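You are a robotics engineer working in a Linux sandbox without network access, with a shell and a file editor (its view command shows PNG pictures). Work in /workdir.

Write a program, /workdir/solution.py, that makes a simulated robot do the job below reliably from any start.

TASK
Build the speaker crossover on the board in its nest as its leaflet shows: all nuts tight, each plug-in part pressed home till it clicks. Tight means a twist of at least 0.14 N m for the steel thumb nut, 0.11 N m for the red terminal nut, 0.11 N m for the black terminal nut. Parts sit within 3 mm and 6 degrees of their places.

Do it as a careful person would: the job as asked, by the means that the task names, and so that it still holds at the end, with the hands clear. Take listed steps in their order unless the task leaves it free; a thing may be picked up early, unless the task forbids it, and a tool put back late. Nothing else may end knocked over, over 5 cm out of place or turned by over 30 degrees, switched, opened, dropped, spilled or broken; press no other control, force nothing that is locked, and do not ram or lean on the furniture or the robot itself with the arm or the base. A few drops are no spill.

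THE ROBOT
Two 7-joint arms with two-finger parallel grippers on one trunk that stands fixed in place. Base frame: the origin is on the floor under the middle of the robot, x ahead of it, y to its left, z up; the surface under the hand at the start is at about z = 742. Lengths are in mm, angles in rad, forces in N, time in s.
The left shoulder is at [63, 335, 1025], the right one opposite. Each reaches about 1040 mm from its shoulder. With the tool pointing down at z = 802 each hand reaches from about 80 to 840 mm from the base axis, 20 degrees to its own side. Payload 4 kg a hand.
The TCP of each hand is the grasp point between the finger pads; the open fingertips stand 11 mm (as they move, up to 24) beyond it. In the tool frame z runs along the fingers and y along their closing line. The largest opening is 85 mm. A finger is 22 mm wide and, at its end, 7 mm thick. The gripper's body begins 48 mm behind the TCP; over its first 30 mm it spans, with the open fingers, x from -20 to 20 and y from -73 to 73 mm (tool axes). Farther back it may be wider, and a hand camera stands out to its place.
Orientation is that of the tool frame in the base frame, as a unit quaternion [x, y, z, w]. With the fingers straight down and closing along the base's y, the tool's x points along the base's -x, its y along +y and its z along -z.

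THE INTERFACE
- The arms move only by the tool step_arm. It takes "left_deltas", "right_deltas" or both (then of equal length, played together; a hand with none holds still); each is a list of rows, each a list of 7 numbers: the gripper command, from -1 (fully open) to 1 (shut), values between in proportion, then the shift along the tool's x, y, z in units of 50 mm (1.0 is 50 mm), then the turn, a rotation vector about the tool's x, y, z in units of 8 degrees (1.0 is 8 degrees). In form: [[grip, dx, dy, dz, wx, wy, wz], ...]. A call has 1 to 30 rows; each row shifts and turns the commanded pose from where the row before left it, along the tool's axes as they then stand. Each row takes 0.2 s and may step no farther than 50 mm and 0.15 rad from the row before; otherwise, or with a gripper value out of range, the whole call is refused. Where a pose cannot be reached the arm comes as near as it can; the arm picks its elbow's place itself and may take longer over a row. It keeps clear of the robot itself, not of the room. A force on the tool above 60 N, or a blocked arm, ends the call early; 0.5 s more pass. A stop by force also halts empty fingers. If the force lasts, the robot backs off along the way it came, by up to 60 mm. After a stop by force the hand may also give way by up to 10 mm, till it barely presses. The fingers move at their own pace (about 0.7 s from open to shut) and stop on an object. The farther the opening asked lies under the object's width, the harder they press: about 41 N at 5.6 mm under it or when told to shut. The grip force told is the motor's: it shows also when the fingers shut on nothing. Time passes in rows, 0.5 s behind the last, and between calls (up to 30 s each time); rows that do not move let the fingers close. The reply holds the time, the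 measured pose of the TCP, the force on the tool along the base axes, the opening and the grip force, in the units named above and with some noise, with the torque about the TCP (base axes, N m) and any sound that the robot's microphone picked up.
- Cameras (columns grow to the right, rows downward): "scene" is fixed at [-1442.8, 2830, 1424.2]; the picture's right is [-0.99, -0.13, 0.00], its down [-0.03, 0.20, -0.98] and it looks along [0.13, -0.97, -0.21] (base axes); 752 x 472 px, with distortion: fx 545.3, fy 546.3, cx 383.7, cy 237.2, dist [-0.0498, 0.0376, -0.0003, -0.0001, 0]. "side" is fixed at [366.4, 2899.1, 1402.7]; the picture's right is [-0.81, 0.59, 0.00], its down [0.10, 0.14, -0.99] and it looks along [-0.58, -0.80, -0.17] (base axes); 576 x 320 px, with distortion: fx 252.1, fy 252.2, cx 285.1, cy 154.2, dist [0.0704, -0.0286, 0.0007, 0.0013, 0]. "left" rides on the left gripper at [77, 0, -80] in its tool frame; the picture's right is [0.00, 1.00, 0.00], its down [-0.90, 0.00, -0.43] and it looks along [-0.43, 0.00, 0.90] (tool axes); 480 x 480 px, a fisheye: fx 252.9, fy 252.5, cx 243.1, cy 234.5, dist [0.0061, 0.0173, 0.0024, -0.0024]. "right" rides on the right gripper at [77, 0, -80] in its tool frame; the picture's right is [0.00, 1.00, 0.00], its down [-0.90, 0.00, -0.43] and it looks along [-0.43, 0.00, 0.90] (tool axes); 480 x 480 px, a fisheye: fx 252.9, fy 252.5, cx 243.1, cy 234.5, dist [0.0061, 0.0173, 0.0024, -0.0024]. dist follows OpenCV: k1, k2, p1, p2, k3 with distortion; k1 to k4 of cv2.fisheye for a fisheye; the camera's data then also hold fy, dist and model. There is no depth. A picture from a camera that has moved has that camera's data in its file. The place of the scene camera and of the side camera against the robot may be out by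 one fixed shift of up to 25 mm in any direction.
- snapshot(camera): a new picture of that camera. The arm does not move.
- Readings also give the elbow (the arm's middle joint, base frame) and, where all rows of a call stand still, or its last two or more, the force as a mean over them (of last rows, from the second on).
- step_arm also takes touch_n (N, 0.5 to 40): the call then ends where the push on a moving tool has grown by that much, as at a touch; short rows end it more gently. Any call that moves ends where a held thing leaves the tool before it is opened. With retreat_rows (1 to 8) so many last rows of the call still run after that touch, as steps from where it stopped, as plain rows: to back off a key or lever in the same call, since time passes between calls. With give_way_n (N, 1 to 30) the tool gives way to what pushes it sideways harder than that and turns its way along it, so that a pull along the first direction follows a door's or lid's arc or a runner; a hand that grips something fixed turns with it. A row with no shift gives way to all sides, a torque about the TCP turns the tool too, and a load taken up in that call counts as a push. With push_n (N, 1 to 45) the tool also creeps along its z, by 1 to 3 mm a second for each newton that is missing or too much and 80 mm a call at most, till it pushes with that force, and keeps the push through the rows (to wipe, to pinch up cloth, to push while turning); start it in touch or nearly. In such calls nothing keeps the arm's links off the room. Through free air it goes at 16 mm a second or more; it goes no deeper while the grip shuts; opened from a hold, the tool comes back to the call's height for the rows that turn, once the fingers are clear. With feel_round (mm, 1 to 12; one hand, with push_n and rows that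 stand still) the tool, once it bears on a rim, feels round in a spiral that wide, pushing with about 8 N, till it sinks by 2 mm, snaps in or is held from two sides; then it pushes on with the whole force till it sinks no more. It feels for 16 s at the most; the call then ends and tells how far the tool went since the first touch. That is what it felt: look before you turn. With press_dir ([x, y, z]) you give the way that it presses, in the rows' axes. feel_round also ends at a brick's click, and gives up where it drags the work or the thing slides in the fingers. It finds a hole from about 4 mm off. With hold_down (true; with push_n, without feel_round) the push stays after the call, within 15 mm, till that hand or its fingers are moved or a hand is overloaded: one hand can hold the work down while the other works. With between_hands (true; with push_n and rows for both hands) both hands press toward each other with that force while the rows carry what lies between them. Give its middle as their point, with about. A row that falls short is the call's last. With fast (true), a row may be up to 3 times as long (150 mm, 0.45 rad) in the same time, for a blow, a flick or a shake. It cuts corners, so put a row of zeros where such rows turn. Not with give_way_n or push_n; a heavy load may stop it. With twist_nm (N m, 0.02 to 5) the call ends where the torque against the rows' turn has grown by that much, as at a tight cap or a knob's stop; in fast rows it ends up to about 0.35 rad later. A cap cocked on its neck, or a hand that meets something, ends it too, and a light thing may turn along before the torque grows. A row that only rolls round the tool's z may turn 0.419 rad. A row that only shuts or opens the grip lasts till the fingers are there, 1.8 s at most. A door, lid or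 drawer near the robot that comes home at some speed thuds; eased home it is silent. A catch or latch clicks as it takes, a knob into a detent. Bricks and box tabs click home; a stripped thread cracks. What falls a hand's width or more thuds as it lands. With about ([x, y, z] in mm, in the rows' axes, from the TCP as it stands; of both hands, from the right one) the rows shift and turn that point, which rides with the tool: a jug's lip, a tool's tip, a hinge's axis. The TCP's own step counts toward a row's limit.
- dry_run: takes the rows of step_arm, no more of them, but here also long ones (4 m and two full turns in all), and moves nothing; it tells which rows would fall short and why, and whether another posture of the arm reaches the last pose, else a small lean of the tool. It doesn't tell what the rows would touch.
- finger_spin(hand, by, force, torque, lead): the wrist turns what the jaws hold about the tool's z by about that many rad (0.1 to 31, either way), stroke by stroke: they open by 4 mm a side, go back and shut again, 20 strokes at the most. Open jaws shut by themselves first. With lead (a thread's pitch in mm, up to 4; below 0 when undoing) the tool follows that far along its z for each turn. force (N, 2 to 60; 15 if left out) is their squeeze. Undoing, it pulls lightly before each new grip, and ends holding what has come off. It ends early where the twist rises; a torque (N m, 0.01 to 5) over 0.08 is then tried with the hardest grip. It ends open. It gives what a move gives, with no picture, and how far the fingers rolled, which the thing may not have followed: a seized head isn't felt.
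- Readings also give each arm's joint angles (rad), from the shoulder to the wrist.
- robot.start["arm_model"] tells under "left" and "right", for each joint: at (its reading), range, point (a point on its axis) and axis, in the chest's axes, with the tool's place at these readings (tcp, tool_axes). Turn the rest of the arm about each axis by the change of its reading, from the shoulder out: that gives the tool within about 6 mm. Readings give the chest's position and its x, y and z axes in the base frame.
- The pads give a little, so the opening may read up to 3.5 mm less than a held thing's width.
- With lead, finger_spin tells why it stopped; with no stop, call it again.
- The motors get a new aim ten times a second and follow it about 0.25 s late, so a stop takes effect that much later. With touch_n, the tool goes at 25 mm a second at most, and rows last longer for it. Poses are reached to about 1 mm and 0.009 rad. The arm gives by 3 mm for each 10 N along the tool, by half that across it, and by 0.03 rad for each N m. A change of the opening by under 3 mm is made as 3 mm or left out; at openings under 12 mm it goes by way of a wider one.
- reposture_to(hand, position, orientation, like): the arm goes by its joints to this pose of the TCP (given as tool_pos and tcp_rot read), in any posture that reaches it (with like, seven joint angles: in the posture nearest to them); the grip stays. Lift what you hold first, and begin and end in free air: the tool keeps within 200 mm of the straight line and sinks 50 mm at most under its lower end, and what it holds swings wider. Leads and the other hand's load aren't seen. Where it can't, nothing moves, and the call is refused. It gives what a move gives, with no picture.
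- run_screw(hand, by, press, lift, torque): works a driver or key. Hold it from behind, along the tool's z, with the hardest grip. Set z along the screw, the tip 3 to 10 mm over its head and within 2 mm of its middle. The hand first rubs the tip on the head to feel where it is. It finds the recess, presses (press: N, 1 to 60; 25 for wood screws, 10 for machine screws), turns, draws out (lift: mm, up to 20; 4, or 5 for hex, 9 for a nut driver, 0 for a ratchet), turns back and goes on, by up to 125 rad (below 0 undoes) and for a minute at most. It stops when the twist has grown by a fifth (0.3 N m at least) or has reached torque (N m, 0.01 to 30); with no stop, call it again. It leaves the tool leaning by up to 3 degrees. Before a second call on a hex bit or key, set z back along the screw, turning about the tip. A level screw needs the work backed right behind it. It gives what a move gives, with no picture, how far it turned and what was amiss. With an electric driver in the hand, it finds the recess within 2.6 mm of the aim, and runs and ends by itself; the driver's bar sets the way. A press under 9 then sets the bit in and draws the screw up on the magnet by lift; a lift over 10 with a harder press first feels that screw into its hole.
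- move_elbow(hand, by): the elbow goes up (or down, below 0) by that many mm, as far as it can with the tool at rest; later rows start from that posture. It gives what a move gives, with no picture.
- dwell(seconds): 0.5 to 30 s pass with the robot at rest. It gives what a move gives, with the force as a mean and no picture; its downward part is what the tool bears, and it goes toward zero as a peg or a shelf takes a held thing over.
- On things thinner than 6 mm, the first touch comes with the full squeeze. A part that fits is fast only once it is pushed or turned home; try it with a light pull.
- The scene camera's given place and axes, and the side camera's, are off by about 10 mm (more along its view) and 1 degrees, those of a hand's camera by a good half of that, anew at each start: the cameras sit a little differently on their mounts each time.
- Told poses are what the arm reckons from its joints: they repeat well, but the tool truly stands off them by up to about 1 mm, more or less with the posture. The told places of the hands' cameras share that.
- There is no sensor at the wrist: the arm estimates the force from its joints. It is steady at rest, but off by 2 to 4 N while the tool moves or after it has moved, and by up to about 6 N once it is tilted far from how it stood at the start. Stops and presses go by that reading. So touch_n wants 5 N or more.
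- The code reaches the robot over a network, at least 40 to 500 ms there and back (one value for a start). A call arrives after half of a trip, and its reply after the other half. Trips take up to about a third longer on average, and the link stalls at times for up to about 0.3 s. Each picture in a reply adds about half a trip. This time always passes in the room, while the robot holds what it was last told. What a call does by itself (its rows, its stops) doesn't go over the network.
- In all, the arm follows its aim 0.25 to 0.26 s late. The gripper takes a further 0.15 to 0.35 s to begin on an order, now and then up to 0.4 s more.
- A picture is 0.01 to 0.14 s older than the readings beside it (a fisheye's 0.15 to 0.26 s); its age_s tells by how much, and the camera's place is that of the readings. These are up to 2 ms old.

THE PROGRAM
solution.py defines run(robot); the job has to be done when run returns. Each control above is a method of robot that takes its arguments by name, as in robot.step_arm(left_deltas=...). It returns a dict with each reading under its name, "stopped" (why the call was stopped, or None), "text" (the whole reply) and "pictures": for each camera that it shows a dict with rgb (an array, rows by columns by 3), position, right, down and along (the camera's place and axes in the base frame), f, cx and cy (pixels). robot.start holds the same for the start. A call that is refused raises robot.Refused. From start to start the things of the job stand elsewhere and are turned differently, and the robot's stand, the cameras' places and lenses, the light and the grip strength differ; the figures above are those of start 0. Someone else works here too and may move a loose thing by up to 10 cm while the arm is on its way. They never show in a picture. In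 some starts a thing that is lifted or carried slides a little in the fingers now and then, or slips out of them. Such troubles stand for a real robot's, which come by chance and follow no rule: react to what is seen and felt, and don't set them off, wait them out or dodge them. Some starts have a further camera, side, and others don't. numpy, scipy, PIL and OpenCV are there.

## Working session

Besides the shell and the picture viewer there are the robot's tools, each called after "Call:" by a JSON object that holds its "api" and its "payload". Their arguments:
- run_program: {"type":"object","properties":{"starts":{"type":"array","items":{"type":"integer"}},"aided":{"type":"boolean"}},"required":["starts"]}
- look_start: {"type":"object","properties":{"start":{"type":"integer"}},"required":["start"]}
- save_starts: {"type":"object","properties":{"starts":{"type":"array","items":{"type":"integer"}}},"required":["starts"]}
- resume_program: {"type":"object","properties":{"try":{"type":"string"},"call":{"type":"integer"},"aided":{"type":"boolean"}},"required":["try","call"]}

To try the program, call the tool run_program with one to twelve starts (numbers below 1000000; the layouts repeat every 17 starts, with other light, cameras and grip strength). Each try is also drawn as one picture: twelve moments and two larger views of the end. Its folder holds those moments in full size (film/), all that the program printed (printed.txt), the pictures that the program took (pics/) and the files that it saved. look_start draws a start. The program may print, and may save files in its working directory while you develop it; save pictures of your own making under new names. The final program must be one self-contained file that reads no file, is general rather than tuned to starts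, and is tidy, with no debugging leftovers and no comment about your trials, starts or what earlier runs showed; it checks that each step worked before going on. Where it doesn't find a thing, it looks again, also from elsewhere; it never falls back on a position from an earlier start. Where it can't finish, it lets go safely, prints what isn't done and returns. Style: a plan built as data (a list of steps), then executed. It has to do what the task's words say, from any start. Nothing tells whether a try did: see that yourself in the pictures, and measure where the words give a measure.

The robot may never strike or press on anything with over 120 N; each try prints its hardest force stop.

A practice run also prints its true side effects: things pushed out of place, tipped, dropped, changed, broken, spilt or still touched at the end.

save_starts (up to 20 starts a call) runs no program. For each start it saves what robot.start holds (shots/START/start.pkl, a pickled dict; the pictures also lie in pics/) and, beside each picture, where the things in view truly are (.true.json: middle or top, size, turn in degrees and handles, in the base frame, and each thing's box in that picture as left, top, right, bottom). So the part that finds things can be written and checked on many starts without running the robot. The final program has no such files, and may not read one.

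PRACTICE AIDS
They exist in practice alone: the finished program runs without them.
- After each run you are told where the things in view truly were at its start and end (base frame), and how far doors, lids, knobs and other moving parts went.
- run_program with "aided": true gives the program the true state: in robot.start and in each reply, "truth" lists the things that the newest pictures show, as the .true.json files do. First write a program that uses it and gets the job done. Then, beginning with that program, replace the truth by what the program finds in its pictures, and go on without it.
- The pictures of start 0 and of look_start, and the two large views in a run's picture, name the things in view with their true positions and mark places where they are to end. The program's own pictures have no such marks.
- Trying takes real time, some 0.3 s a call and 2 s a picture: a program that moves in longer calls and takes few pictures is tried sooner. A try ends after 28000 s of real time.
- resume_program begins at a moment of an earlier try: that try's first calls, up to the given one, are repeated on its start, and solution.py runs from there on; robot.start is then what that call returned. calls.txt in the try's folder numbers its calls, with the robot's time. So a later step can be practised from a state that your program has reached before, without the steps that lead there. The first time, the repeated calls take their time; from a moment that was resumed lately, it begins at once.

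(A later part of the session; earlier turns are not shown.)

Call:
{"api": "run_program", "payload": {"starts": [558,559,560,561,562,563,564,565,566,567,568,569], "aided": true}}

```text
start 558: the program ran to its end; ended at 3221 s after 1354 calls; force stops 0; side effects: none; picture: runs/015_start558/film.png
truly, at the start (base frame, mm): large copper coil middle [377.0, -344.0, 753.0], turned -111.0 degrees; white clamp disc middle [475.0, -229.0, 746.0], turned -126.0 degrees; medium copper coil middle [587.0, -207.0, 753.0], turned 31.0 degrees; white clamp disc middle [588.0, -142.0, 746.0], turned 136.0 degrees; small copper coil middle [832.0, -110.0, 751.0], turned -100.0 degrees; white clamp disc middle [668.0, -231.0, 746.0], turned 179.0 degrees; red terminal nut middle [614.0, -636.0, 751.0], turned -129.0 degrees; black terminal nut middle [566.0, -633.0, 751.0], turned 61.0 degrees; steel thumb nut middle [437.0, -35.0, 747.0], turned 32.0 degrees; steel thumb nut middle [739.0, -99.0, 749.0], turned -143.0 degrees; steel thumb nut middle [511.0, -134.0, 749.0], turned 73.0 degrees; red capacitor middle [377.0, -553.0, 751.0], turned 170.0 degrees; yellow capacitor middle [280.0, -609.0, 749.0], turned 139.0 degrees; blue capacitor middle [495.0, -749.0, 749.0], turned -140.0 degrees; blue capacitor middle [433.0, -527.0, 747.0], turned -176.0 degrees; white resistor middle [333.0, -710.0, 746.0], turned 106.0 degrees
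truly, at the end (base frame, mm): large copper coil middle [617.0, -350.0, 773.0], turned -115.0 degrees; white clamp disc middle [616.0, -436.0, 786.0], turned -131.0 degrees; medium copper coil middle [617.0, -436.0, 771.0], turned 30.0 degrees; white clamp disc middle [617.0, -350.0, 790.0], turned 131.0 degrees; small copper coil middle [617.0, -516.0, 769.0], turned -99.0 degrees; white clamp disc middle [617.0, -515.0, 782.0], turned 174.0 degrees; red terminal nut middle [507.0, -323.0, 781.0], turned -131.0 degrees; black terminal nut middle [507.0, -363.0, 781.0], turned -47.0 degrees; steel thumb nut middle [617.0, -350.0, 801.0], turned 1.0 degrees; steel thumb nut middle [617.0, -515.0, 793.0], turned -150.0 degrees; steel thumb nut middle [617.0, -435.0, 797.0], turned 66.0 degrees; red capacitor middle [555.0, -343.0, 775.0], turned -90.0 degrees; yellow capacitor middle [555.0, -407.0, 773.0], turned -90.0 degrees; blue capacitor middle [555.0, -527.0, 771.0], turned -90.0 degrees; blue capacitor middle [555.0, -469.0, 771.0], turned -91.0 degrees; white resistor middle [507.0, -400.0, 777.0], turned -90.0 degrees
failed []

start 559: the program ran to its end; ended at 3219 s after 1246 calls; force stops 0; side effects: none; picture: runs/015_start559/film.png
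truly, at the start (base frame, mm): large copper coil middle [459.0, -218.0, 755.0], turned -47.0 degrees; white clamp disc middle [430.0, -293.0, 744.0], turned 43.0 degrees; medium copper coil middle [686.0, -304.0, 753.0], turned -40.0 degrees; white clamp disc middle [447.0, -496.0, 746.0], turned -153.0 degrees; small copper coil middle [684.0, -198.0, 751.0], turned -75.0 degrees; white clamp disc middle [721.0, -367.0, 746.0], turned 13.0 degrees; red terminal nut middle [376.0, -727.0, 749.0], turned 41.0 degrees; black terminal nut middle [742.0, -460.0, 751.0], turned 10.0 degrees; steel thumb nut middle [748.0, -225.0, 749.0], turned -71.0 degrees; steel thumb nut middle [556.0, -290.0, 749.0], turned -77.0 degrees; steel thumb nut middle [737.0, -416.0, 749.0], turned 144.0 degrees; red capacitor middle [593.0, -724.0, 753.0], turned -125.0 degrees; yellow capacitor middle [498.0, -687.0, 751.0], turned 136.0 degrees; blue capacitor middle [392.0, -608.0, 747.0], turned -36.0 degrees; blue capacitor middle [569.0, -860.0, 748.0], turned -99.0 degrees; white resistor middle [738.0, -527.0, 748.0], turned 41.0 degrees
truly, at the end (base frame, mm): large copper coil middle [617.0, -399.0, 773.0], turned -51.0 degrees; white clamp disc middle [616.0, -484.0, 786.0], turned 48.0 degrees; medium copper coil middle [616.0, -484.0, 771.0], turned -37.0 degrees; white clamp disc middle [616.0, -399.0, 790.0], turned -149.0 degrees; small copper coil middle [617.0, -564.0, 769.0], turned -73.0 degrees; white clamp disc middle [616.0, -564.0, 782.0], turned 18.0 degrees; red terminal nut middle [506.0, -373.0, 781.0], turned 41.0 degrees; black terminal nut middle [506.0, -413.0, 781.0], turned 10.0 degrees; steel thumb nut middle [616.0, -399.0, 801.0], turned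 -74.0 degrees; steel thumb nut middle [617.0, -564.0, 793.0], turned -79.0 degrees; steel thumb nut middle [616.0, -484.0, 797.0], turned 158.0 degrees; red capacitor middle [554.0, -393.0, 775.0], turned -90.0 degrees; yellow capacitor middle [554.0, -457.0, 773.0], turned -90.0 degrees; blue capacitor middle [555.0, -519.0, 771.0], turned -90.0 degrees; blue capacitor middle [555.0, -577.0, 771.0], turned -90.0 degrees; white resistor middle [506.0, -483.0, 777.0], turned -90.0 degrees
failed []

start 560: the program ran to its end; ended at 4007 s after 1631 calls; force stops 0; side effects: none; picture: runs/015_start560/film.png
truly, at the start (base frame, mm): large copper coil middle [725.0, -362.0, 755.0], turned 62.0 degrees; white clamp disc middle [635.0, -241.0, 746.0], turned -30.0 degrees; medium copper coil middle [377.0, -457.0, 751.0], turned 57.0 degrees; white clamp disc middle [747.0, -134.0, 746.0], turned 115.0 degrees; small copper coil middle [548.0, -241.0, 751.0], turned -68.0 degrees; white clamp disc middle [371.0, -187.0, 744.0], turned -49.0 degrees; red terminal nut middle [521.0, -670.0, 751.0], turned -172.0 degrees; black terminal nut middle [359.0, -693.0, 749.0], turned 13.0 degrees; steel thumb nut middle [666.0, -136.0, 749.0], turned -35.0 degrees; steel thumb nut middle [675.0, -194.0, 749.0], turned 107.0 degrees; steel thumb nut middle [486.0, -213.0, 749.0], turned 51.0 degrees; red capacitor middle [412.0, -604.0, 751.0], turned 21.0 degrees; yellow capacitor middle [668.0, -669.0, 751.0], turned 71.0 degrees; blue capacitor middle [706.0, -529.0, 749.0], turned -15.0 degrees; blue capacitor middle [484.0, -725.0, 749.0], turned -65.0 degrees; white resistor middle [542.0, -609.0, 748.0], turned 12.0 degrees
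truly, at the end (base frame, mm): large copper coil middle [617.0, -349.0, 773.0], turned 66.0 degrees; white clamp disc middle [616.0, -514.0, 782.0], turned -35.0 degrees; medium copper coil middle [617.0, -435.0, 771.0], turned 66.0 degrees; white clamp disc middle [616.0, -350.0, 790.0], turned 115.0 degrees; small copper coil middle [617.0, -515.0, 769.0], turned -8.0 degrees; white clamp disc middle [616.0, -436.0, 786.0], turned -50.0 degrees; red terminal nut middle [506.0, -323.0, 781.0], turned -167.0 degrees; black terminal nut middle [506.0, -363.0, 781.0], turned 7.0 degrees; steel thumb nut middle [616.0, -515.0, 793.0], turned -34.0 degrees; steel thumb nut middle [616.0, -435.0, 797.0], turned 102.0 degrees; steel thumb nut middle [616.0, -350.0, 801.0], turned 33.0 degrees; red capacitor middle [554.0, -343.0, 775.0], turned -90.0 degrees; yellow capacitor middle [554.0, -407.0, 773.0], turned -90.0 degrees; blue capacitor middle [554.0, -527.0, 771.0], turned -90.0 degrees; blue capacitor middle [554.0, -469.0, 771.0], turned -90.0 degrees; white resistor middle [570.0, -655.0, 759.0], turned -90.0 degrees
FAILED 18 something is in the way of the white resistor
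FAILED 19 something is in the way of the white resistor
failed [18, 19]

start 561: the program ran to its end; ended at 3954 s after 1634 calls; force stops 0; side effects: none; picture: runs/015_start561/film.png
truly, at the start (base frame, mm): large copper coil middle [528.0, -178.0, 755.0], turned -149.0 degrees; medium copper coil middle [373.0, -458.0, 751.0], turned -56.0 degrees; white clamp disc middle [589.0, -258.0, 746.0], turned -65.0 degrees; small copper coil middle [718.0, -324.0, 751.0], turned -131.0 degrees; white clamp disc middle [648.0, -134.0, 746.0], turned 146.0 degrees; red terminal nut middle [405.0, -826.0, 749.0], turned -164.0 degrees; black terminal nut middle [438.0, -474.0, 749.0], turned 111.0 degrees; steel thumb nut middle [707.0, -484.0, 749.0], turned -105.0 degrees; steel thumb nut middle [338.0, -203.0, 747.0], turned 85.0 degrees; steel thumb nut middle [644.0, -211.0, 749.0], turned -107.0 degrees; red capacitor middle [492.0, -769.0, 753.0], turned 136.0 degrees; yellow capacitor middle [370.0, -763.0, 749.0], turned -121.0 degrees; blue capacitor middle [713.0, -568.0, 749.0], turned 95.0 degrees; blue capacitor middle [641.0, -690.0, 749.0], turned -133.0 degrees; white resistor middle [425.0, -293.0, 746.0], turned -168.0 degrees; white resistor middle [565.0, -726.0, 748.0], turned -144.0 degrees
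truly, at the end (base frame, mm): large copper coil middle [617.0, -350.0, 773.0], turned -152.0 degrees; medium copper coil middle [617.0, -435.0, 771.0], turned -61.0 degrees; white clamp disc middle [617.0, -436.0, 786.0], turned -110.0 degrees; small copper coil middle [617.0, -516.0, 769.0], turned -105.0 degrees; white clamp disc middle [617.0, -351.0, 790.0], turned 142.0 degrees; red terminal nut middle [507.0, -323.0, 781.0], turned -179.0 degrees; black terminal nut middle [507.0, -363.0, 781.0], turned 116.0 degrees; steel thumb nut middle [617.0, -435.0, 797.0], turned -109.0 degrees; steel thumb nut middle [617.0, -515.0, 793.0], turned 79.0 degrees; steel thumb nut middle [617.0, -350.0, 801.0], turned -118.0 degrees; red capacitor middle [555.0, -343.0, 775.0], turned -90.0 degrees; yellow capacitor middle [555.0, -407.0, 773.0], turned -90.0 degrees; blue capacitor middle [555.0, -469.0, 771.0], turned -90.0 degrees; blue capacitor middle [555.0, -527.0, 771.0], turned -90.0 degrees; white resistor middle [507.0, -400.0, 777.0], turned -90.0 degrees; white resistor middle [507.0, -433.0, 777.0], turned -90.0 degrees
failed []

start 562: the program ran to its end; ended at 3733 s after 1478 calls; force stops 0; side effects: none; picture: runs/015_start562/film.png
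truly, at the start (base frame, mm): large copper coil middle [396.0, -102.0, 753.0], turned -78.0 degrees; white clamp disc middle [367.0, -310.0, 744.0], turned -42.0 degrees; medium copper coil middle [580.0, -197.0, 753.0], turned -134.0 degrees; white clamp disc middle [657.0, -252.0, 746.0], turned 169.0 degrees; small copper coil middle [717.0, -481.0, 751.0], turned 150.0 degrees; white clamp disc middle [646.0, -105.0, 746.0], turned -46.0 degrees; red terminal nut middle [305.0, -762.0, 749.0], turned -160.0 degrees; black terminal nut middle [704.0, -612.0, 751.0], turned 0.0 degrees; steel thumb nut middle [715.0, -109.0, 749.0], turned 140.0 degrees; steel thumb nut middle [776.0, -100.0, 749.0], turned 159.0 degrees; steel thumb nut middle [524.0, -105.0, 749.0], turned -140.0 degrees; red capacitor middle [437.0, -379.0, 752.0], turned 91.0 degrees; yellow capacitor middle [500.0, -730.0, 751.0], turned -75.0 degrees; blue capacitor middle [538.0, -631.0, 749.0], turned 99.0 degrees; blue capacitor middle [634.0, -647.0, 749.0], turned 41.0 degrees; white resistor middle [434.0, -671.0, 746.0], turned 13.0 degrees
truly, at the end (base frame, mm): large copper coil middle [616.0, -350.0, 773.0], turned -82.0 degrees; white clamp disc middle [616.0, -435.0, 786.0], turned -47.0 degrees; medium copper coil middle [617.0, -436.0, 771.0], turned -132.0 degrees; white clamp disc middle [616.0, -515.0, 782.0], turned 163.0 degrees; small copper coil middle [616.0, -516.0, 769.0], turned 152.0 degrees; white clamp disc middle [617.0, -351.0, 790.0], turned -41.0 degrees; red terminal nut middle [506.0, -323.0, 781.0], turned -153.0 degrees; black terminal nut middle [506.0, -363.0, 781.0], turned 6.0 degrees; steel thumb nut middle [616.0, -350.0, 801.0], turned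 122.0 degrees; steel thumb nut middle [616.0, -515.0, 793.0], turned -145.0 degrees; steel thumb nut middle [616.0, -435.0, 797.0], turned -157.0 degrees; red capacitor middle [554.0, -343.0, 775.0], turned -90.0 degrees; yellow capacitor middle [554.0, -407.0, 773.0], turned -90.0 degrees; blue capacitor middle [554.0, -527.0, 771.0], turned -90.0 degrees; blue capacitor middle [554.0, -469.0, 771.0], turned -90.0 degrees; white resistor middle [506.0, -433.0, 777.0], turned -90.0 degrees
failed []

start 563: the program ran to its end; ended at 3662 s after 1415 calls; force stops 0; side effects: none; picture: runs/015_start563/film.png
truly, at the start (base frame, mm): large copper coil middle [720.0, -294.0, 755.0], turned 162.0 degrees; white clamp disc middle [478.0, -170.0, 746.0], turned -52.0 degrees; medium copper coil middle [544.0, -103.0, 753.0], turned -99.0 degrees; white clamp disc middle [666.0, -198.0, 746.0], turned 173.0 degrees; small copper coil middle [436.0, -470.0, 750.0], turned 140.0 degrees; white clamp disc middle [664.0, -91.0, 746.0], turned 86.0 degrees; red terminal nut middle [734.0, -624.0, 751.0], turned 11.0 degrees; black terminal nut middle [360.0, -455.0, 749.0], turned -14.0 degrees; steel thumb nut middle [367.0, -323.0, 747.0], turned -125.0 degrees; steel thumb nut middle [380.0, -211.0, 747.0], turned -1.0 degrees; steel thumb nut middle [622.0, -208.0, 749.0], turned 170.0 degrees; red capacitor middle [656.0, -779.0, 753.0], turned 82.0 degrees; yellow capacitor middle [543.0, -620.0, 751.0], turned -69.0 degrees; blue capacitor middle [603.0, -673.0, 749.0], turned -161.0 degrees; blue capacitor middle [352.0, -568.0, 747.0], turned -30.0 degrees; white resistor middle [496.0, -748.0, 748.0], turned -119.0 degrees
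truly, at the end (base frame, mm): large copper coil middle [617.0, -350.0, 773.0], turned 158.0 degrees; white clamp disc middle [615.0, -350.0, 790.0], turned -47.0 degrees; medium copper coil middle [617.0, -435.0, 771.0], turned -94.0 degrees; white clamp disc middle [617.0, -515.0, 782.0], turned 169.0 degrees; small copper coil middle [616.0, -515.0, 769.0], turned 140.0 degrees; white clamp disc middle [617.0, -435.0, 786.0], turned 81.0 degrees; red terminal nut middle [506.0, -323.0, 781.0], turned 11.0 degrees; black terminal nut middle [506.0, -363.0, 781.0], turned -14.0 degrees; steel thumb nut middle [616.0, -350.0, 801.0], turned -123.0 degrees; steel thumb nut middle [616.0, -435.0, 797.0], turned -14.0 degrees; steel thumb nut middle [617.0, -515.0, 793.0], turned 157.0 degrees; red capacitor middle [554.0, -343.0, 775.0], turned -90.0 degrees; yellow capacitor middle [554.0, -407.0, 773.0], turned -90.0 degrees; blue capacitor middle [554.0, -469.0, 771.0], turned -90.0 degrees; blue capacitor middle [555.0, -527.0, 771.0], turned -90.0 degrees; white resistor middle [506.0, -433.0, 777.0], turned -90.0 degrees
failed []

start 564: the program ran to its end; ended at 3150 s after 1302 calls; force stops 0; side effects: none; picture: runs/015_start564/film.png
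truly, at the start (base frame, mm): large copper coil middle [706.0, -148.0, 755.0], turned 158.0 degrees; white clamp disc middle [332.0, -120.0, 744.0], turned -88.0 degrees; medium copper coil middle [343.0, -441.0, 751.0], turned -162.0 degrees; white clamp disc middle [730.0, -333.0, 746.0], turned 15.0 degrees; small copper coil middle [416.0, -415.0, 749.0], turned 41.0 degrees; white clamp disc middle [496.0, -179.0, 746.0], turned 156.0 degrees; red terminal nut middle [457.0, -815.0, 749.0], turned -170.0 degrees; black terminal nut middle [537.0, -789.0, 751.0], turned -135.0 degrees; steel thumb nut middle [695.0, -257.0, 749.0], turned 140.0 degrees; steel thumb nut middle [729.0, -401.0, 749.0], turned 172.0 degrees; steel thumb nut middle [748.0, -462.0, 749.0], turned 160.0 degrees; red capacitor middle [360.0, -575.0, 751.0], turned -5.0 degrees; yellow capacitor middle [715.0, -695.0, 751.0], turned -53.0 degrees; blue capacitor middle [630.0, -831.0, 747.0], turned 77.0 degrees; blue capacitor middle [659.0, -619.0, 749.0], turned -47.0 degrees; white resistor middle [596.0, -681.0, 748.0], turned 1.0 degrees
truly, at the end (base frame, mm): large copper coil middle [616.0, -351.0, 773.0], turned 154.0 degrees; white clamp disc middle [616.0, -436.0, 786.0], turned -92.0 degrees; medium copper coil middle [617.0, -436.0, 771.0], turned -168.0 degrees; white clamp disc middle [617.0, -350.0, 790.0], turned 20.0 degrees; small copper coil middle [617.0, -516.0, 769.0], turned 37.0 degrees; white clamp disc middle [617.0, -516.0, 782.0], turned 150.0 degrees; red terminal nut middle [507.0, -324.0, 781.0], turned -165.0 degrees; black terminal nut middle [507.0, -364.0, 781.0], turned -131.0 degrees; steel thumb nut middle [617.0, -516.0, 793.0], turned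 135.0 degrees; steel thumb nut middle [617.0, -436.0, 797.0], turned 162.0 degrees; steel thumb nut middle [617.0, -351.0, 801.0], turned 112.0 degrees; red capacitor middle [555.0, -344.0, 775.0], turned -90.0 degrees; yellow capacitor middle [555.0, -408.0, 773.0], turned -90.0 degrees; blue capacitor middle [555.0, -470.0, 771.0], turned -90.0 degrees; blue capacitor middle [555.0, -528.0, 771.0], turned -90.0 degrees; white resistor middle [507.0, -434.0, 777.0], turned -90.0 degrees
failed []

start 565: the program ran to its end; ended at 3562 s after 1521 calls; force stops 0; side effects: none; picture: runs/015_start565/film.png
truly, at the start (base frame, mm): large copper coil middle [400.0, -441.0, 753.0], turned -126.0 degrees; white clamp disc middle [738.0, -142.0, 746.0], turned -66.0 degrees; medium copper coil middle [267.0, -155.0, 751.0], turned 5.0 degrees; white clamp disc middle [382.0, -127.0, 744.0], turned -32.0 degrees; small copper coil middle [536.0, -208.0, 751.0], turned -27.0 degrees; white clamp disc middle [798.0, -160.0, 746.0], turned -177.0 degrees; red terminal nut middle [409.0, -236.0, 749.0], turned 107.0 degrees; black terminal nut middle [432.0, -516.0, 749.0], turned -35.0 degrees; steel thumb nut middle [710.0, -325.0, 749.0], turned 168.0 degrees; steel thumb nut middle [842.0, -171.0, 749.0], turned -122.0 degrees; steel thumb nut middle [596.0, -259.0, 749.0], turned -88.0 degrees; red capacitor middle [568.0, -602.0, 753.0], turned -176.0 degrees; yellow capacitor middle [320.0, -772.0, 749.0], turned -105.0 degrees; blue capacitor middle [611.0, -653.0, 749.0], turned -7.0 degrees; blue capacitor middle [711.0, -590.0, 749.0], turned -39.0 degrees; white resistor middle [472.0, -814.0, 746.0], turned 95.0 degrees
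truly, at the end (base frame, mm): large copper coil middle [617.0, -351.0, 773.0], turned -130.0 degrees; white clamp disc middle [616.0, -351.0, 790.0], turned -60.0 degrees; medium copper coil middle [616.0, -436.0, 771.0], turned 10.0 degrees; white clamp disc middle [617.0, -436.0, 786.0], turned -30.0 degrees; small copper coil middle [617.0, -516.0, 769.0], turned -28.0 degrees; white clamp disc middle [617.0, -516.0, 782.0], turned -179.0 degrees; red terminal nut middle [506.0, -323.0, 781.0], turned 99.0 degrees; black terminal nut middle [506.0, -363.0, 781.0], turned -52.0 degrees; steel thumb nut middle [616.0, -515.0, 793.0], turned 156.0 degrees; steel thumb nut middle [616.0, -350.0, 801.0], turned -131.0 degrees; steel thumb nut middle [616.0, -435.0, 797.0], turned -66.0 degrees; red capacitor middle [554.0, -343.0, 775.0], turned -90.0 degrees; yellow capacitor middle [554.0, -407.0, 773.0], turned -90.0 degrees; blue capacitor middle [554.0, -469.0, 771.0], turned -90.0 degrees; blue capacitor middle [554.0, -527.0, 771.0], turned -90.0 degrees; white resistor middle [506.0, -400.0, 777.0], turned -90.0 degrees
failed []

start 566: the program ran to its end; ended at 3267 s after 1371 calls; force stops 0; side effects: none; picture: runs/015_start566/film.png
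truly, at the start (base frame, mm): large copper coil middle [298.0, -371.0, 753.0], turned -97.0 degrees; white clamp disc middle [863.0, -238.0, 746.0], turned -36.0 degrees; medium copper coil middle [421.0, -456.0, 751.0], turned 38.0 degrees; white clamp disc middle [741.0, -315.0, 746.0], turned 106.0 degrees; small copper coil middle [711.0, -382.0, 751.0], turned 162.0 degrees; white clamp disc middle [591.0, -168.0, 746.0], turned -158.0 degrees; red terminal nut middle [436.0, -710.0, 749.0], turned -108.0 degrees; black terminal nut middle [513.0, -814.0, 751.0], turned -87.0 degrees; steel thumb nut middle [426.0, -223.0, 747.0], turned -123.0 degrees; steel thumb nut middle [779.0, -224.0, 749.0], turned 14.0 degrees; red capacitor middle [350.0, -471.0, 751.0], turned 95.0 degrees; yellow capacitor middle [356.0, -641.0, 749.0], turned 22.0 degrees; blue capacitor middle [708.0, -538.0, 749.0], turned 127.0 degrees; blue capacitor middle [589.0, -809.0, 749.0], turned 134.0 degrees; white resistor middle [597.0, -706.0, 748.0], turned -52.0 degrees; white resistor middle [284.0, -793.0, 746.0], turned 112.0 degrees
truly, at the end (base frame, mm): large copper coil middle [616.0, -400.0, 773.0], turned -105.0 degrees; white clamp disc middle [616.0, -485.0, 786.0], turned -32.0 degrees; medium copper coil middle [617.0, -485.0, 771.0], turned 42.0 degrees; white clamp disc middle [616.0, -565.0, 782.0], turned 111.0 degrees; small copper coil middle [617.0, -566.0, 769.0], turned 138.0 degrees; white clamp disc middle [617.0, -400.0, 790.0], turned -163.0 degrees; red terminal nut middle [507.0, -373.0, 781.0], turned -110.0 degrees; black terminal nut middle [507.0, -413.0, 781.0], turned -87.0 degrees; steel thumb nut middle [617.0, -485.0, 797.0], turned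 -130.0 degrees; steel thumb nut middle [617.0, -565.0, 793.0], turned -163.0 degrees; steel thumb nut middle [617.0, -400.0, 801.0], turned 11.0 degrees; red capacitor middle [555.0, -393.0, 775.0], turned -90.0 degrees; yellow capacitor middle [555.0, -457.0, 773.0], turned -90.0 degrees; blue capacitor middle [555.0, -519.0, 771.0], turned -90.0 degrees; blue capacitor middle [555.0, -577.0, 771.0], turned -90.0 degrees; white resistor middle [507.0, -483.0, 777.0], turned -90.0 degrees
FAILED 19 something is in the way of the white resistor
failed [19]

start 567: the program ran to its end; ended at 3609 s after 1551 calls; force stops 0; side effects: none; picture: runs/015_start567/film.png
truly, at the start (base frame, mm): large copper coil middle [342.0, -279.0, 753.0], turned 133.0 degrees; white clamp disc middle [551.0, -247.0, 746.0], turned 37.0 degrees; medium copper coil middle [375.0, -450.0, 751.0], turned 134.0 degrees; white clamp disc middle [709.0, -424.0, 746.0], turned -144.0 degrees; small copper coil middle [451.0, -265.0, 751.0], turned 121.0 degrees; white clamp disc middle [608.0, -244.0, 746.0], turned 155.0 degrees; red terminal nut middle [717.0, -512.0, 751.0], turned 148.0 degrees; black terminal nut middle [537.0, -622.0, 751.0], turned -73.0 degrees; steel thumb nut middle [653.0, -146.0, 749.0], turned 152.0 degrees; steel thumb nut middle [815.0, -163.0, 749.0], turned 174.0 degrees; steel thumb nut middle [489.0, -205.0, 749.0], turned 26.0 degrees; red capacitor middle [563.0, -844.0, 751.0], turned -128.0 degrees; yellow capacitor middle [396.0, -526.0, 749.0], turned -154.0 degrees; blue capacitor middle [327.0, -548.0, 747.0], turned 82.0 degrees; blue capacitor middle [388.0, -632.0, 747.0], turned 130.0 degrees; white resistor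 middle [646.0, -632.0, 748.0], turned 69.0 degrees
truly, at the end (base frame, mm): large copper coil middle [617.0, -351.0, 773.0], turned 136.0 degrees; white clamp disc middle [617.0, -351.0, 790.0], turned 32.0 degrees; medium copper coil middle [616.0, -436.0, 771.0], turned 139.0 degrees; white clamp disc middle [616.0, -436.0, 786.0], turned -123.0 degrees; small copper coil middle [617.0, -516.0, 769.0], turned 128.0 degrees; white clamp disc middle [617.0, -516.0, 782.0], turned 160.0 degrees; red terminal nut middle [507.0, -323.0, 781.0], turned -173.0 degrees; black terminal nut middle [507.0, -363.0, 781.0], turned -67.0 degrees; steel thumb nut middle [617.0, -515.0, 793.0], turned 144.0 degrees; steel thumb nut middle [617.0, -350.0, 801.0], turned 158.0 degrees; steel thumb nut middle [617.0, -435.0, 797.0], turned 23.0 degrees; red capacitor middle [555.0, -343.0, 775.0], turned -90.0 degrees; yellow capacitor middle [555.0, -407.0, 773.0], turned -90.0 degrees; blue capacitor middle [555.0, -527.0, 771.0], turned -89.0 degrees; blue capacitor middle [555.0, -469.0, 771.0], turned -90.0 degrees; white resistor middle [507.0, -400.0, 777.0], turned -90.0 degrees
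failed []

start 568: the program ran to its end; ended at 6225 s after 2844 calls; force stops 0; side effects: none; picture: runs/015_start568/film.png
truly, at the start (base frame, mm): large copper coil middle [415.0, -440.0, 753.0], turned 167.0 degrees; white clamp disc middle [466.0, -195.0, 744.0], turned -93.0 degrees; medium copper coil middle [602.0, -265.0, 753.0], turned 35.0 degrees; white clamp disc middle [408.0, -278.0, 744.0], turned -27.0 degrees; small copper coil middle [700.0, -254.0, 751.0], turned 128.0 degrees; white clamp disc middle [773.0, -444.0, 746.0], turned -27.0 degrees; red terminal nut middle [543.0, -843.0, 751.0], turned 36.0 degrees; black terminal nut middle [814.0, -742.0, 751.0], turned -1.0 degrees; steel thumb nut middle [792.0, -335.0, 749.0], turned 117.0 degrees; steel thumb nut middle [745.0, -158.0, 749.0], turned 24.0 degrees; steel thumb nut middle [521.0, -287.0, 749.0], turned 114.0 degrees; red capacitor middle [651.0, -858.0, 752.0], turned 165.0 degrees; yellow capacitor middle [437.0, -726.0, 749.0], turned 147.0 degrees; blue capacitor middle [518.0, -737.0, 749.0], turned 34.0 degrees; blue capacitor middle [519.0, -674.0, 749.0], turned -100.0 degrees; white resistor middle [375.0, -560.0, 746.0], turned 9.0 degrees
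truly, at the end (base frame, mm): large copper coil middle [667.0, -401.0, 773.0], turned 164.0 degrees; white clamp disc middle [667.0, -566.0, 782.0], turned -96.0 degrees; medium copper coil middle [666.0, -486.0, 771.0], turned 39.0 degrees; white clamp disc middle [667.0, -401.0, 790.0], turned -32.0 degrees; small copper coil middle [667.0, -566.0, 769.0], turned 125.0 degrees; white clamp disc middle [667.0, -486.0, 786.0], turned -31.0 degrees; red terminal nut middle [557.0, -374.0, 781.0], turned 170.0 degrees; black terminal nut middle [557.0, -414.0, 781.0], turned -20.0 degrees; steel thumb nut middle [667.0, -401.0, 801.0], turned 108.0 degrees; steel thumb nut middle [667.0, -566.0, 793.0], turned 8.0 degrees; steel thumb nut middle [667.0, -486.0, 797.0], turned 104.0 degrees; red capacitor middle [605.0, -394.0, 775.0], turned -90.0 degrees; yellow capacitor middle [605.0, -458.0, 773.0], turned -90.0 degrees; blue capacitor middle [605.0, -578.0, 771.0], turned -90.0 degrees; blue capacitor middle [605.0, -520.0, 771.0], turned -90.0 degrees; white resistor middle [411.0, -338.0, 746.0], turned -90.0 degrees
FAILED 16 the green LOW plug slipped out
FAILED 18 the arm did not get there ()
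FAILED 19 the white resistor slipped out
failed [16, 18, 19]

start 569: the program ran to its end; ended at 2162 s after 749 calls; force stops 0; side effects: xo yellow is still touched; picture: runs/015_start569/film.png
truly, at the start (base frame, mm): large copper coil middle [383.0, -297.0, 753.0], turned 70.0 degrees; white clamp disc middle [476.0, -267.0, 746.0], turned -111.0 degrees; medium copper coil middle [820.0, -192.0, 753.0], turned 152.0 degrees; white clamp disc middle [673.0, -232.0, 746.0], turned 15.0 degrees; small copper coil middle [712.0, -364.0, 751.0], turned -88.0 degrees; white clamp disc middle [693.0, -123.0, 746.0], turned -173.0 degrees; red terminal nut middle [423.0, -453.0, 749.0], turned 67.0 degrees; black terminal nut middle [490.0, -705.0, 751.0], turned 78.0 degrees; steel thumb nut middle [360.0, -102.0, 747.0], turned 124.0 degrees; steel thumb nut middle [438.0, -131.0, 747.0], turned 124.0 degrees; steel thumb nut middle [533.0, -230.0, 749.0], turned 106.0 degrees; red capacitor middle [733.0, -604.0, 753.0], turned -30.0 degrees; yellow capacitor middle [720.0, -664.0, 751.0], turned -36.0 degrees; blue capacitor middle [585.0, -732.0, 749.0], turned -41.0 degrees; blue capacitor middle [662.0, -770.0, 749.0], turned 163.0 degrees; white resistor middle [400.0, -709.0, 746.0], turned 37.0 degrees
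truly, at the end (base frame, mm): large copper coil middle [616.0, -349.0, 773.0], turned 75.0 degrees; white clamp disc middle [616.0, -434.0, 786.0], turned -76.0 degrees; medium copper coil middle [617.0, -434.0, 771.0], turned 109.0 degrees; white clamp disc middle [616.0, -514.0, 782.0], turned 20.0 degrees; small copper coil middle [617.0, -514.0, 769.0], turned -93.0 degrees; white clamp disc middle [616.0, -348.0, 790.0], turned -168.0 degrees; red terminal nut middle [506.0, -322.0, 781.0], turned 72.0 degrees; black terminal nut middle [506.0, -362.0, 781.0], turned 76.0 degrees; steel thumb nut middle [616.0, -349.0, 801.0], turned 116.0 degrees; steel thumb nut middle [616.0, -434.0, 797.0], turned 109.0 degrees; steel thumb nut middle [616.0, -514.0, 793.0], turned 99.0 degrees; red capacitor middle [733.0, -604.0, 753.0], turned -30.0 degrees; yellow capacitor middle [719.0, -664.0, 783.0], turned -35.0 degrees; blue capacitor middle [554.0, -526.0, 771.0], turned -90.0 degrees; blue capacitor middle [554.0, -468.0, 771.0], turned -90.0 degrees; white resistor middle [400.0, -709.0, 746.0], turned 37.0 degrees
CRASH ening, solids, load):
       ~~~~~~~~~~~~~~~~~~^^^^^^^^^^^^^^^^^^^^^^^^^^^^^^^^^^^
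  File "solution.py", line 1314, in line_is_clear
    count = int(abs(end - start) @ (16, 16, 10, 12, 8, 8, 5)) + 3
                    ~~~~^~~~~~~
TypeError: unsupported operand type(s) for -: 'float' and 'NoneType'

failed []
```

```bash
cd /workdir; cat dev/show.sh; for r in 558 559 560 561 562 563 564 565 566 567 568 569; do echo "== $r"; grep -nE "DROP|TROUBLE|MISSED|lost|refused|leant|crack|high way|inspected|AT HOME|FAILED" runs/015_start$r/trace.txt | cut -c1-170 | awk '{printf "%s\n",$0}' | wc -l; done; grep -nE "DROP|TROUBLE|MISSED|lost|refused|leant|crack|high way|inspected|AT HOME|FAILED|STEP" runs/015_start569/trace.txt | cut -c1-200 | tail -8; tail -30 runs/015_start569/trace.txt | cut -c1-220
```

```text
#!/bin/bash
# show.sh RUN from to [cols]: compact trace by line numbers
sed -n "$2,$3p" /workdir/runs/$1/trace.txt | grep -v "snapshot$" | grep -v "step_arm {'n': 2} " | sed "s/step_arm //; s/reposture_to {}/REPOST/; s/stopped in row/row/; s/ (right hand)//; s/the force on the tool changed by as much as was asked.*now l\?/TOUCH/; s/too=//; s/con=/F/; s/'//g; s/, /,/g; s/; the commanded.*//; s/{hardest press.*//" | cut -c1-${4:-175}
== 558
13
== 559
13
== 560
55
== 561
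19
== 562
23
== 563
29
== 564
14
== 565
30
== 566
30
== 567
28
== 568
99
== 569
14
752:   STEP 11 blue capacitor
849:   STEP 12 blue capacitor
902:   DROP lineup blue capacitor [ 554.14 -467.87  791.71]
905:   TROUBLE the blue capacitor slipped out
937:   inspected blue capacitor [ 554.5  -467.5   779.13] <blue capacitor [ 553.6 -467.3  772.4] top=[-0.01  0.    1.  ] x=90 []> 0.76 [ 0.79 -0.11  0.  ] ERR [-0.4  1.7  0.4] tilt 0
938:   AT HOME [-0.28  0.39  1.32]
958:   STEP 13 yellow capacitor
975:   high way
   backwards -0.54 False
#749 t2161.7 step_arm {'n': 3} too=[713.0, -672.6, 802.5] con=[1.3, -1.3, -0.3] wid=31.9 gri=43.8  
   high way
   Traceback (most recent call last):
  File "solution.py", line 1972, in run
    try: b.do(step)
         ~~~~^^^^^^
  File "solution.py", line 1879, in do
    self.fetch(step)
    ~~~~~~~~~~^^^^^^
  File "solution.py", line 1768, in fetch
    self.put(move.put, move.put.tool @ move.hold.frame)
    ~~~~~~~~^^^^^^^^^^^^^^^^^^^^^^^^^^^^^^^^^^^^^^^^^^^
  File "solution.py", line 1742, in put
    self.carry(visit, CARRY)
    ~~~~~~~~~~^^^^^^^^^^^^^^
  File "solution.py", line 1575, in carry
    for stop in self.planner.carrying(self.arm.joints, visit, height, self.hold):
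                ~~~~~~~~~~~~~~~~~~~~~^^^^^^^^^^^^^^^^^^^^^^^^^^^^^^^^^^^^^^^^^^^
  File "solution.py", line 1392, in carrying
    return self.in_pieces([above, *self.route(above, visit.joints, hold.width, solids, hold.solid)])
                                   ~~~~~~~~~~^^^^^^^^^^^^^^^^^^^^^^^^^^^^^^^^^^^^^^^^^^^^^^^^^^^^^
  File "solution.py", line 1334, in route
    if self.line_is_clear(start, end, opening, solids, load):
       ~~~~~~~~~~~~~~~~~~^^^^^^^^^^^^^^^^^^^^^^^^^^^^^^^^^^^
  File "solution.py", line 1314, in line_is_clear
    count = int(abs(end - start) @ (16, 16, 10, 12, 8, 8, 5)) + 3
                    ~~~~^~~~~~~
TypeError: unsupported operand type(s) for -: 'float' and 'NoneType'
```

```bash
cd /workdir; for r in 560 566; do echo == $r; grep -nE "DROP|TROUBLE|MISSED|lost|refused|leant|crack|high way|inspected|AT HOME|FAILED|STEP 1[789]" runs/015_start$r/trace.txt | cut -c1-200 | tail -24; done
```

```text
== 560
1624:   STEP 17 pink fuse
1717:   STEP 18 white resistor
1779:   DROP lineup white resistor [ 505.6  -432.86  797.43]
1784:   TROUBLE the arm did not get there (stopped in row 4 (right hand): the force on the tool changed by as much as was asked; the commanded pose now lies on the row's line, as far along as the tool
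1794:   TROUBLE something is in the way of the white resistor
1809:   TROUBLE something is in the way of the white resistor
1816:   TROUBLE something is in the way of the white resistor
1831:   TROUBLE something is in the way of the white resistor
1844:   TROUBLE something is in the way of the white resistor
1852:   TROUBLE something is in the way of the white resistor
1866:   TROUBLE something is in the way of the white resistor
1867:   FAILED 18 something is in the way of the white resistor
1870:   STEP 19 white resistor
1916:   inspected white resistor [ 569.81 -133.87  759.21] <white resistor [ 569.8 -133.7  759.4] top=[-0.    0.01  1.  ] x=90 []> 1.04 [0.94 0.73 0.  ] ERR [-0.2  0.3  0.4] tilt 0
1941:   DROP lineup white resistor [ 506.32 -399.78  797.53]
1946:   TROUBLE the arm did not get there (stopped in row 4 (right hand): the force on the tool changed by as much as was asked; the commanded pose now lies on the row's line, as far along as the tool
1957:   TROUBLE something is in the way of the white resistor
1966:   TROUBLE something is in the way of the white resistor
1980:   TROUBLE something is in the way of the white resistor
1987:   TROUBLE something is in the way of the white resistor
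1996:   TROUBLE something is in the way of the white resistor
2005:   TROUBLE something is in the way of the white resistor
2016:   TROUBLE something is in the way of the white resistor
2017:   FAILED 19 something is in the way of the white resistor
== 566
344:   inspected large coil [ 616.5  -399.6   779.13] <large coil [ 615.6 -399.   772.9] top=[-0.    0.01  1.  ] x=-125 []> 0.95 [0.88 0.9  0.59] ERR [ 0.6  1.  -0.1] tilt 0
345:   AT HOME [-0.9   0.59 -0.23]
536:   DROP lineup clamp disc [ 616.52 -484.76  821.42]
539:   TROUBLE the clamp disc slipped out
572:   inspected clamp disc [ 508.   -452.8   763.13] <clamp disc [ 503.  -450.5  763.6] top=[0.18 0.06 0.98] x=131 []> 0.2 [ 0.43 -0.37  3.08] ERR [-113.    34.5  -22.4] tilt 0
591:   inspected clamp disc [ 508.   -484.8   763.13] <clamp disc [ 503.4 -483.2  764.1] top=[ 0.15 -0.04  0.99] x=-19 []> 0.26 [ 0.43 -0.29  2.13] ERR [-112.6    1.8  -21.9] tilt 0
609:   inspected clamp disc [ 616.52 -484.63  788.13] <clamp disc [ 616.3 -484.2  785.8] top=[ 0. -0.  1.] x=134 []> 0.88 [ 0.89 -0.05  0.  ] ERR [ 0.3  0.8 -0.2] tilt 0
610:   AT HOME [-0.26  0.39 -0.28]
1170:   DROP carry red capacitor [ 360.52 -524.07  784.2 ]
1173:   TROUBLE the red capacitor slipped out
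1207:   inspected red capacitor [ 371.62 -503.46  751.01] <red capacitor [ 371.7 -503.3  751.1] top=[ 1.   -0.03  0.  ] x=88 []> 0.96 [0.86 0.73 0.  ] ERR [ 0.7 -0.3  0.1] tilt 90
1430:   STEP 17 pink fuse
1520:   STEP 18 white resistor
1589:   STEP 19 white resistor
1643:   DROP lineup white resistor [ 506.4  -449.19  796.91]
1648:   TROUBLE the arm did not get there (stopped in row 4 (right hand): the force on the tool changed by as much as was asked; the commanded pose now lies on the row's line, as far along as the tool
1657:   TROUBLE something is in the way of the white resistor
1671:   TROUBLE something is in the way of the white resistor
1678:   TROUBLE something is in the way of the white resistor
1694:   TROUBLE something is in the way of the white resistor
1708:   TROUBLE something is in the way of the white resistor
1722:   TROUBLE something is in the way of the white resistor
1729:   TROUBLE something is in the way of the white resistor
1730:   FAILED 19 something is in the way of the white resistor
```

```bash
cd /workdir; grep -nE "DROP|TROUBLE|MISSED|lost|refused|leant|crack|high way|inspected|AT HOME|FAILED|STEP" runs/015_start568/trace.txt | cut -c1-210 | sed 's/stopped in row.*//' | tail -95
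```

```text
976:   STEP 11 blue capacitor
1000:   DROP carry blue capacitor [ 534.66 -369.38  821.25]
1003:   TROUBLE the blue capacitor slipped out
1036:   inspected blue capacitor [ 453.63 -359.41  747.2 ] <blue capacitor [ 453.5 -359.2  747.1] top=[-0.15  0.99 -0.01] x=-171 []> 0.96 [0.88 0.36 0.  ] ERR [ 0.5 -0.2  0.1] tilt 90
1105:   STEP 12 blue capacitor
1172:   MISSED [-0.01  0.44 -4.52 -0.08  0.16  0.1 ]
1185:   STEP 13 yellow capacitor
1268:   STEP 14 red capacitor
1322:   TROUBLE the red capacitor has slid in the fingers
1374:   STEP 15 orange HIGH plug
1457:   DROP lineup orange HIGH plug [ 556.06 -591.49  790.13]
1460:   TROUBLE the orange HIGH plug slipped out
1492:   inspected orange HIGH plug [ 559.9  -595.2   771.25] <orange HIGH plug [ 557.  -591.8  771.6] top=[-0.03 -0.01  1.  ] x=89 []> 0.89 [0.79 0.6  0.  ]
1493:   AT HOME [ 0.64 -0.58  1.32]
1513:   STEP 16 green LOW plug
1535:   TROUBLE the green LOW plug slipped out
1567:   inspected green LOW plug [ 420.59 -775.27  750.21] <green LOW plug [ 420.6 -775.1  750.1] top=[ 0.54 -0.84  0.01] x=91 []> 0.97 [0.87 0.76 0.  ]
1642:   TROUBLE the green LOW plug has slid in the fingers
1682:   TROUBLE the green LOW plug has slid in the fingers
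1726:   TROUBLE the green LOW plug has slid in the fingers
1764:   TROUBLE the green LOW plug has slid in the fingers
1802:   TROUBLE the green LOW plug has slid in the fingers
1840:   TROUBLE the green LOW plug has slid in the fingers
1874:   DROP carry green LOW plug [ 552.49 -492.18  829.45]
1877:   TROUBLE the green LOW plug slipped out
1878:   FAILED 16 the green LOW plug slipped out
1881:   STEP 17 pink fuse
1937:   DROP carry pink fuse [ 508.86 -552.    786.43]
1940:   TROUBLE the pink fuse slipped out
1974:   inspected pink fuse [ 508.12 -552.9   751.4 ] <pink fuse [ 508.2 -552.7  752.3] top=[-0. -0.  1.] x=6 []> 0.99 [0.89 0.55 0.  ]
2019:   DROP lineup pink fuse [ 556.4  -517.57  790.45]
2022:   TROUBLE the pink fuse slipped out
2054:   inspected pink fuse [ 556.3  -521.7   767.25] <pink fuse [ 556.4 -517.3  771.7] top=[ 0.   -0.02  1.  ] x=89 []> 0.87 [0.81 0.28 0.  ]
2055:   AT HOME [ 0.08 -0.14  1.43]
2075:   STEP 18 white resistor
2093:   DROP carry white resistor [ 388.6  -557.11  780.73]
2096:   TROUBLE the white resistor slipped out
2129:   inspected white resistor [ 385.48 -554.5   746.1 ] <white resistor [ 385.8 -554.3  746. ] top=[-0.03 -1.    0.  ] x=-2 []> 0.88 [0.87 0.05 0.  ] ERR [ 0.8 -0.3  0. ] tilt 90
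2180:   TROUBLE the arm did not get there ()
2214:   TROUBLE the arm did not get there ()
2244:   DROP carry white resistor [ 540.09 -245.11  791.55]
2247:   TROUBLE the white resistor slipped out
2279:   inspected white resistor [ 539.66 -245.05  759.29] <white resistor [ 539.7 -244.9  759. ] top=[-0.01  0.01  1.  ] x=87 []> 1.0 [0.92 0.38 0.  ] ERR [-0.3  0.1  0. ] tilt 0
2300:   TROUBLE the arm did not get there ()
2337:   TROUBLE the arm did not get there ()
2373:   TROUBLE the arm did not get there ()
2409:   TROUBLE the arm did not get there ()
2410:   FAILED 18 the arm did not get there ()
2414:   STEP 19 white resistor
2460:   inspected white resistor [ 649.14 -128.13  751.25] <white resistor [ 635.7 -120.   745.9] top=[ 1.   -0.01  0.  ] x=89 []> 0.07 [0.25 0.68 5.64] ERR [ 55.7 325.  -20.1] tilt 90
2478:   inspected white resistor [ 593.14 -128.16  751.25] <white resistor [ 582.9 -117.8  746. ] top=[-1.    0.01 -0.  ] x=-90 []> 0.08 [0.28 0.95 6.1 ] ERR [  2.9 327.2 -20. ] tilt 90
2496:   inspected white resistor [ 733.14 -128.1   751.25] <white resistor [ 731.5 -119.1  749.1] top=[ 1.    0.   -0.01] x=88 []> 0.13 [0.18 0.82 2.95] ERR [151.5 325.9 -16.9] tilt 90
2544:   inspected white resistor [ 249.88 -171.32  757.25] <white resistor [ 234.7 -166.8  743.1] top=[-0.01  1.   -0.01] x=180 []> 0.27 [ 0.34 -0.34  0.  ] ERR [-345.3  278.2  -22.9] tilt 90
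2566:   inspected white resistor [ 857.21 -292.04  767.25] <white resistor [ 858.1 -277.7  782.4] top=[-0.11  0.31 -0.94] x=-53 []> 0.48 [0.38 0.51 0.  ] ERR [278.1 167.3  16.4] tilt 90
2584:   inspected white resistor [ 649.14 -128.13  751.25] <white resistor [ 663.3 -114.6  754.4] top=[ 0.11 -0.7  -0.71] x=4 []> 0.09 [0.18 0.73 3.96] ERR [ 83.3 330.4 -11.6] tilt 90
2602:   inspected white resistor [ 593.14 -128.16  751.25] <white resistor [ 607.1 -120.4  744.7] top=[ 1. -0. -0.] x=-90 []> 0.0 [0.25 0.64 6.96] ERR [ 27.1 324.6 -21.3] tilt 90
2603:   TROUBLE the white resistor is not to be found
2650:   inspected white resistor [615.05 -91.21 751.26] <white resistor [622.5 -74.4 749.1] top=[ 0.68 -0.04 -0.73] x=-93 []> 0.0 [0.34 0.67 8.68] ERR [ 42.5 370.6 -16.9] tilt 90
2668:   inspected white resistor [ 577.27 -424.16  795.25] <white resistor [ 573.1 -437.1  780.2] top=[ 0.51 -0.01 -0.86] x=88 []> 0.53 [0.51 0.11 0.  ] ERR [-6.9  7.9 14.2] tilt 90
2683:   lost
2715:   inspected white resistor [ 582.12 -440.36  775.25] <white resistor [ 580.2 -444.8  766.2] top=[ 0.02  1.   -0.01] x=179 []> 0.85 [0.81 0.27 0.34] ERR [0.2 0.2 0.2] tilt 90
2731:   lost
2764:   inspected white resistor [ 583.1  -471.1   771.25] <white resistor [ 572.8 -470.   778.3] top=[-0.54  0.01  0.84] x=-91 []> 0.4 [ 0.43 -0.17  0.  ] ERR [ -6.2 -10.   12.3] tilt 90
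2782:   inspected white resistor [ 556.28 -450.17  779.25] <white resistor [ 570.9 -452.2  774.1] top=[-0.9   0.06  0.42] x=-94 []> 0.44 [ 0.46 -0.11  0.  ] ERR [-8.1  7.8  8.1] tilt 90
2828:   inspected white resistor [ 585.14 -128.16  751.25] <white resistor [ 589.2 -120.   746. ] top=[-1.   -0.02 -0.01] x=-89 []> 0.08 [0.26 0.71 5.7 ] ERR [ 10.2 340.  -20. ] tilt 90
2846:   inspected white resistor [ 649.14 -128.13  751.25] <white resistor [ 634.  -120.1  745.5] top=[-1.   -0.    0.02] x=-89 []> 0.0 [0.23 0.68 6.46] ERR [ 55.  339.9 -20.5] tilt 90
2864:   inspected white resistor [ 673.14 -128.12  751.25] <white resistor [ 685.4 -118.3  744.8] top=[-1.  0.  0.] x=90 []> 0.04 [0.3  0.91 7.33] ERR [106.4 341.7 -21.2] tilt 90
2914:   inspected white resistor [ 857.21 -292.04  767.25] <white resistor [ 857.4 -278.1  782.2] top=[-0.1   0.33 -0.94] x=-54 []> 0.46 [0.36 0.53 0.  ] ERR [278.4 181.9  16.2] tilt 90
2932:   inspected white resistor [ 773.14 -128.08  751.25] <white resistor [ 775.8 -120.3  747.7] top=[ 1.   -0.01  0.02] x=90 []> 0.25 [0.34 0.66 3.86] ERR [196.8 339.7 -18.3] tilt 90
2950:   inspected white resistor [ 801.14 -128.07  751.25] <white resistor [ 804.7 -119.9  747.4] top=[1.   0.01 0.01] x=-89 []> 0.13 [0.24 0.7  4.33] ERR [225.7 340.1 -18.6] tilt 90
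2951:   TROUBLE the white resistor is not to be found
2983:   inspected white resistor [ 583.1  -467.1   771.25] <white resistor [ 579.3 -460.3  766.3] top=[ 0.1   0.99 -0.03] x=174 []> 0.67 [0.7  0.01 0.54] ERR [ 0.3 -0.3  0.3] tilt 90
2993:   lost
3026:   inspected white resistor [ 579.06 -464.79  771.25] <white resistor [ 579.2 -460.3  766.2] top=[ 0.07  1.   -0.02] x=176 []> 0.73 [0.75 0.03 0.6 ] ERR [ 0.2 -0.3  0.2] tilt 90
3035:   lost
3068:   inspected white resistor [ 579.03 -459.91  775.25] <white resistor [ 579.4 -460.2  766.3] top=[ 0.09  1.   -0.02] x=175 []> 0.73 [0.75 0.01 0.55] ERR [ 0.4 -0.2  0.3] tilt 90
3078:   lost
3111:   inspected white resistor [ 579.12 -460.5   771.25] <white resistor [ 579.3 -460.2  766.3] top=[ 0.06  1.   -0.01] x=177 []> 0.79 [0.79 0.11 0.34] ERR [ 0.3 -0.2  0.3] tilt 90
3121:   lost
3154:   inspected white resistor [ 579.47 -456.58  775.25] <white resistor [ 579.4 -459.9  766.2] top=[ 0.08  1.   -0.02] x=175 []> 0.8 [0.81 0.12 0.64] ERR [0.4 0.1 0.2] tilt 90
3163:   lost
3195:   inspected white resistor [ 583.19 -463.91  771.25] <white resistor [ 579.3 -459.8  766.4] top=[ 0.07  1.   -0.03] x=176 []> 0.75 [0.76 0.11 0.56] ERR [0.3 0.2 0.4] tilt 90
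3211:   lost
3243:   inspected white resistor [ 579.1  -455.94  771.25] <white resistor [ 579.5 -454.7  766. ] top=[ 0.05  1.   -0.  ] x=177 []> 0.94 [0.93 0.15 0.38] ERR [0.5 0.3 0. ] tilt 90
3258:   lost
3290:   inspected white resistor [ 583.56 -458.55  771.25] <white resistor [ 579.8 -454.3  766.2] top=[ 0.06  1.   -0.  ] x=-4 []> 0.91 [0.9  0.12 0.16] ERR [ 0.8 -0.3  0.2] tilt 90
3376:   DROP lineup white resistor [ 556.15 -450.34  797.63]
3381:   TROUBLE the arm did not get there (
3390:   TROUBLE something is in the way of the white resistor
3401:   TROUBLE something is in the way of the white resistor
3408:   TROUBLE something is in the way of the white resistor
3418:   TROUBLE something is in the way of the white resistor
3428:   DROP carry white resistor [ 438.27 -337.82  804.53]
3431:   TROUBLE the white resistor slipped out
3432:   FAILED 19 the white resistor slipped out
```

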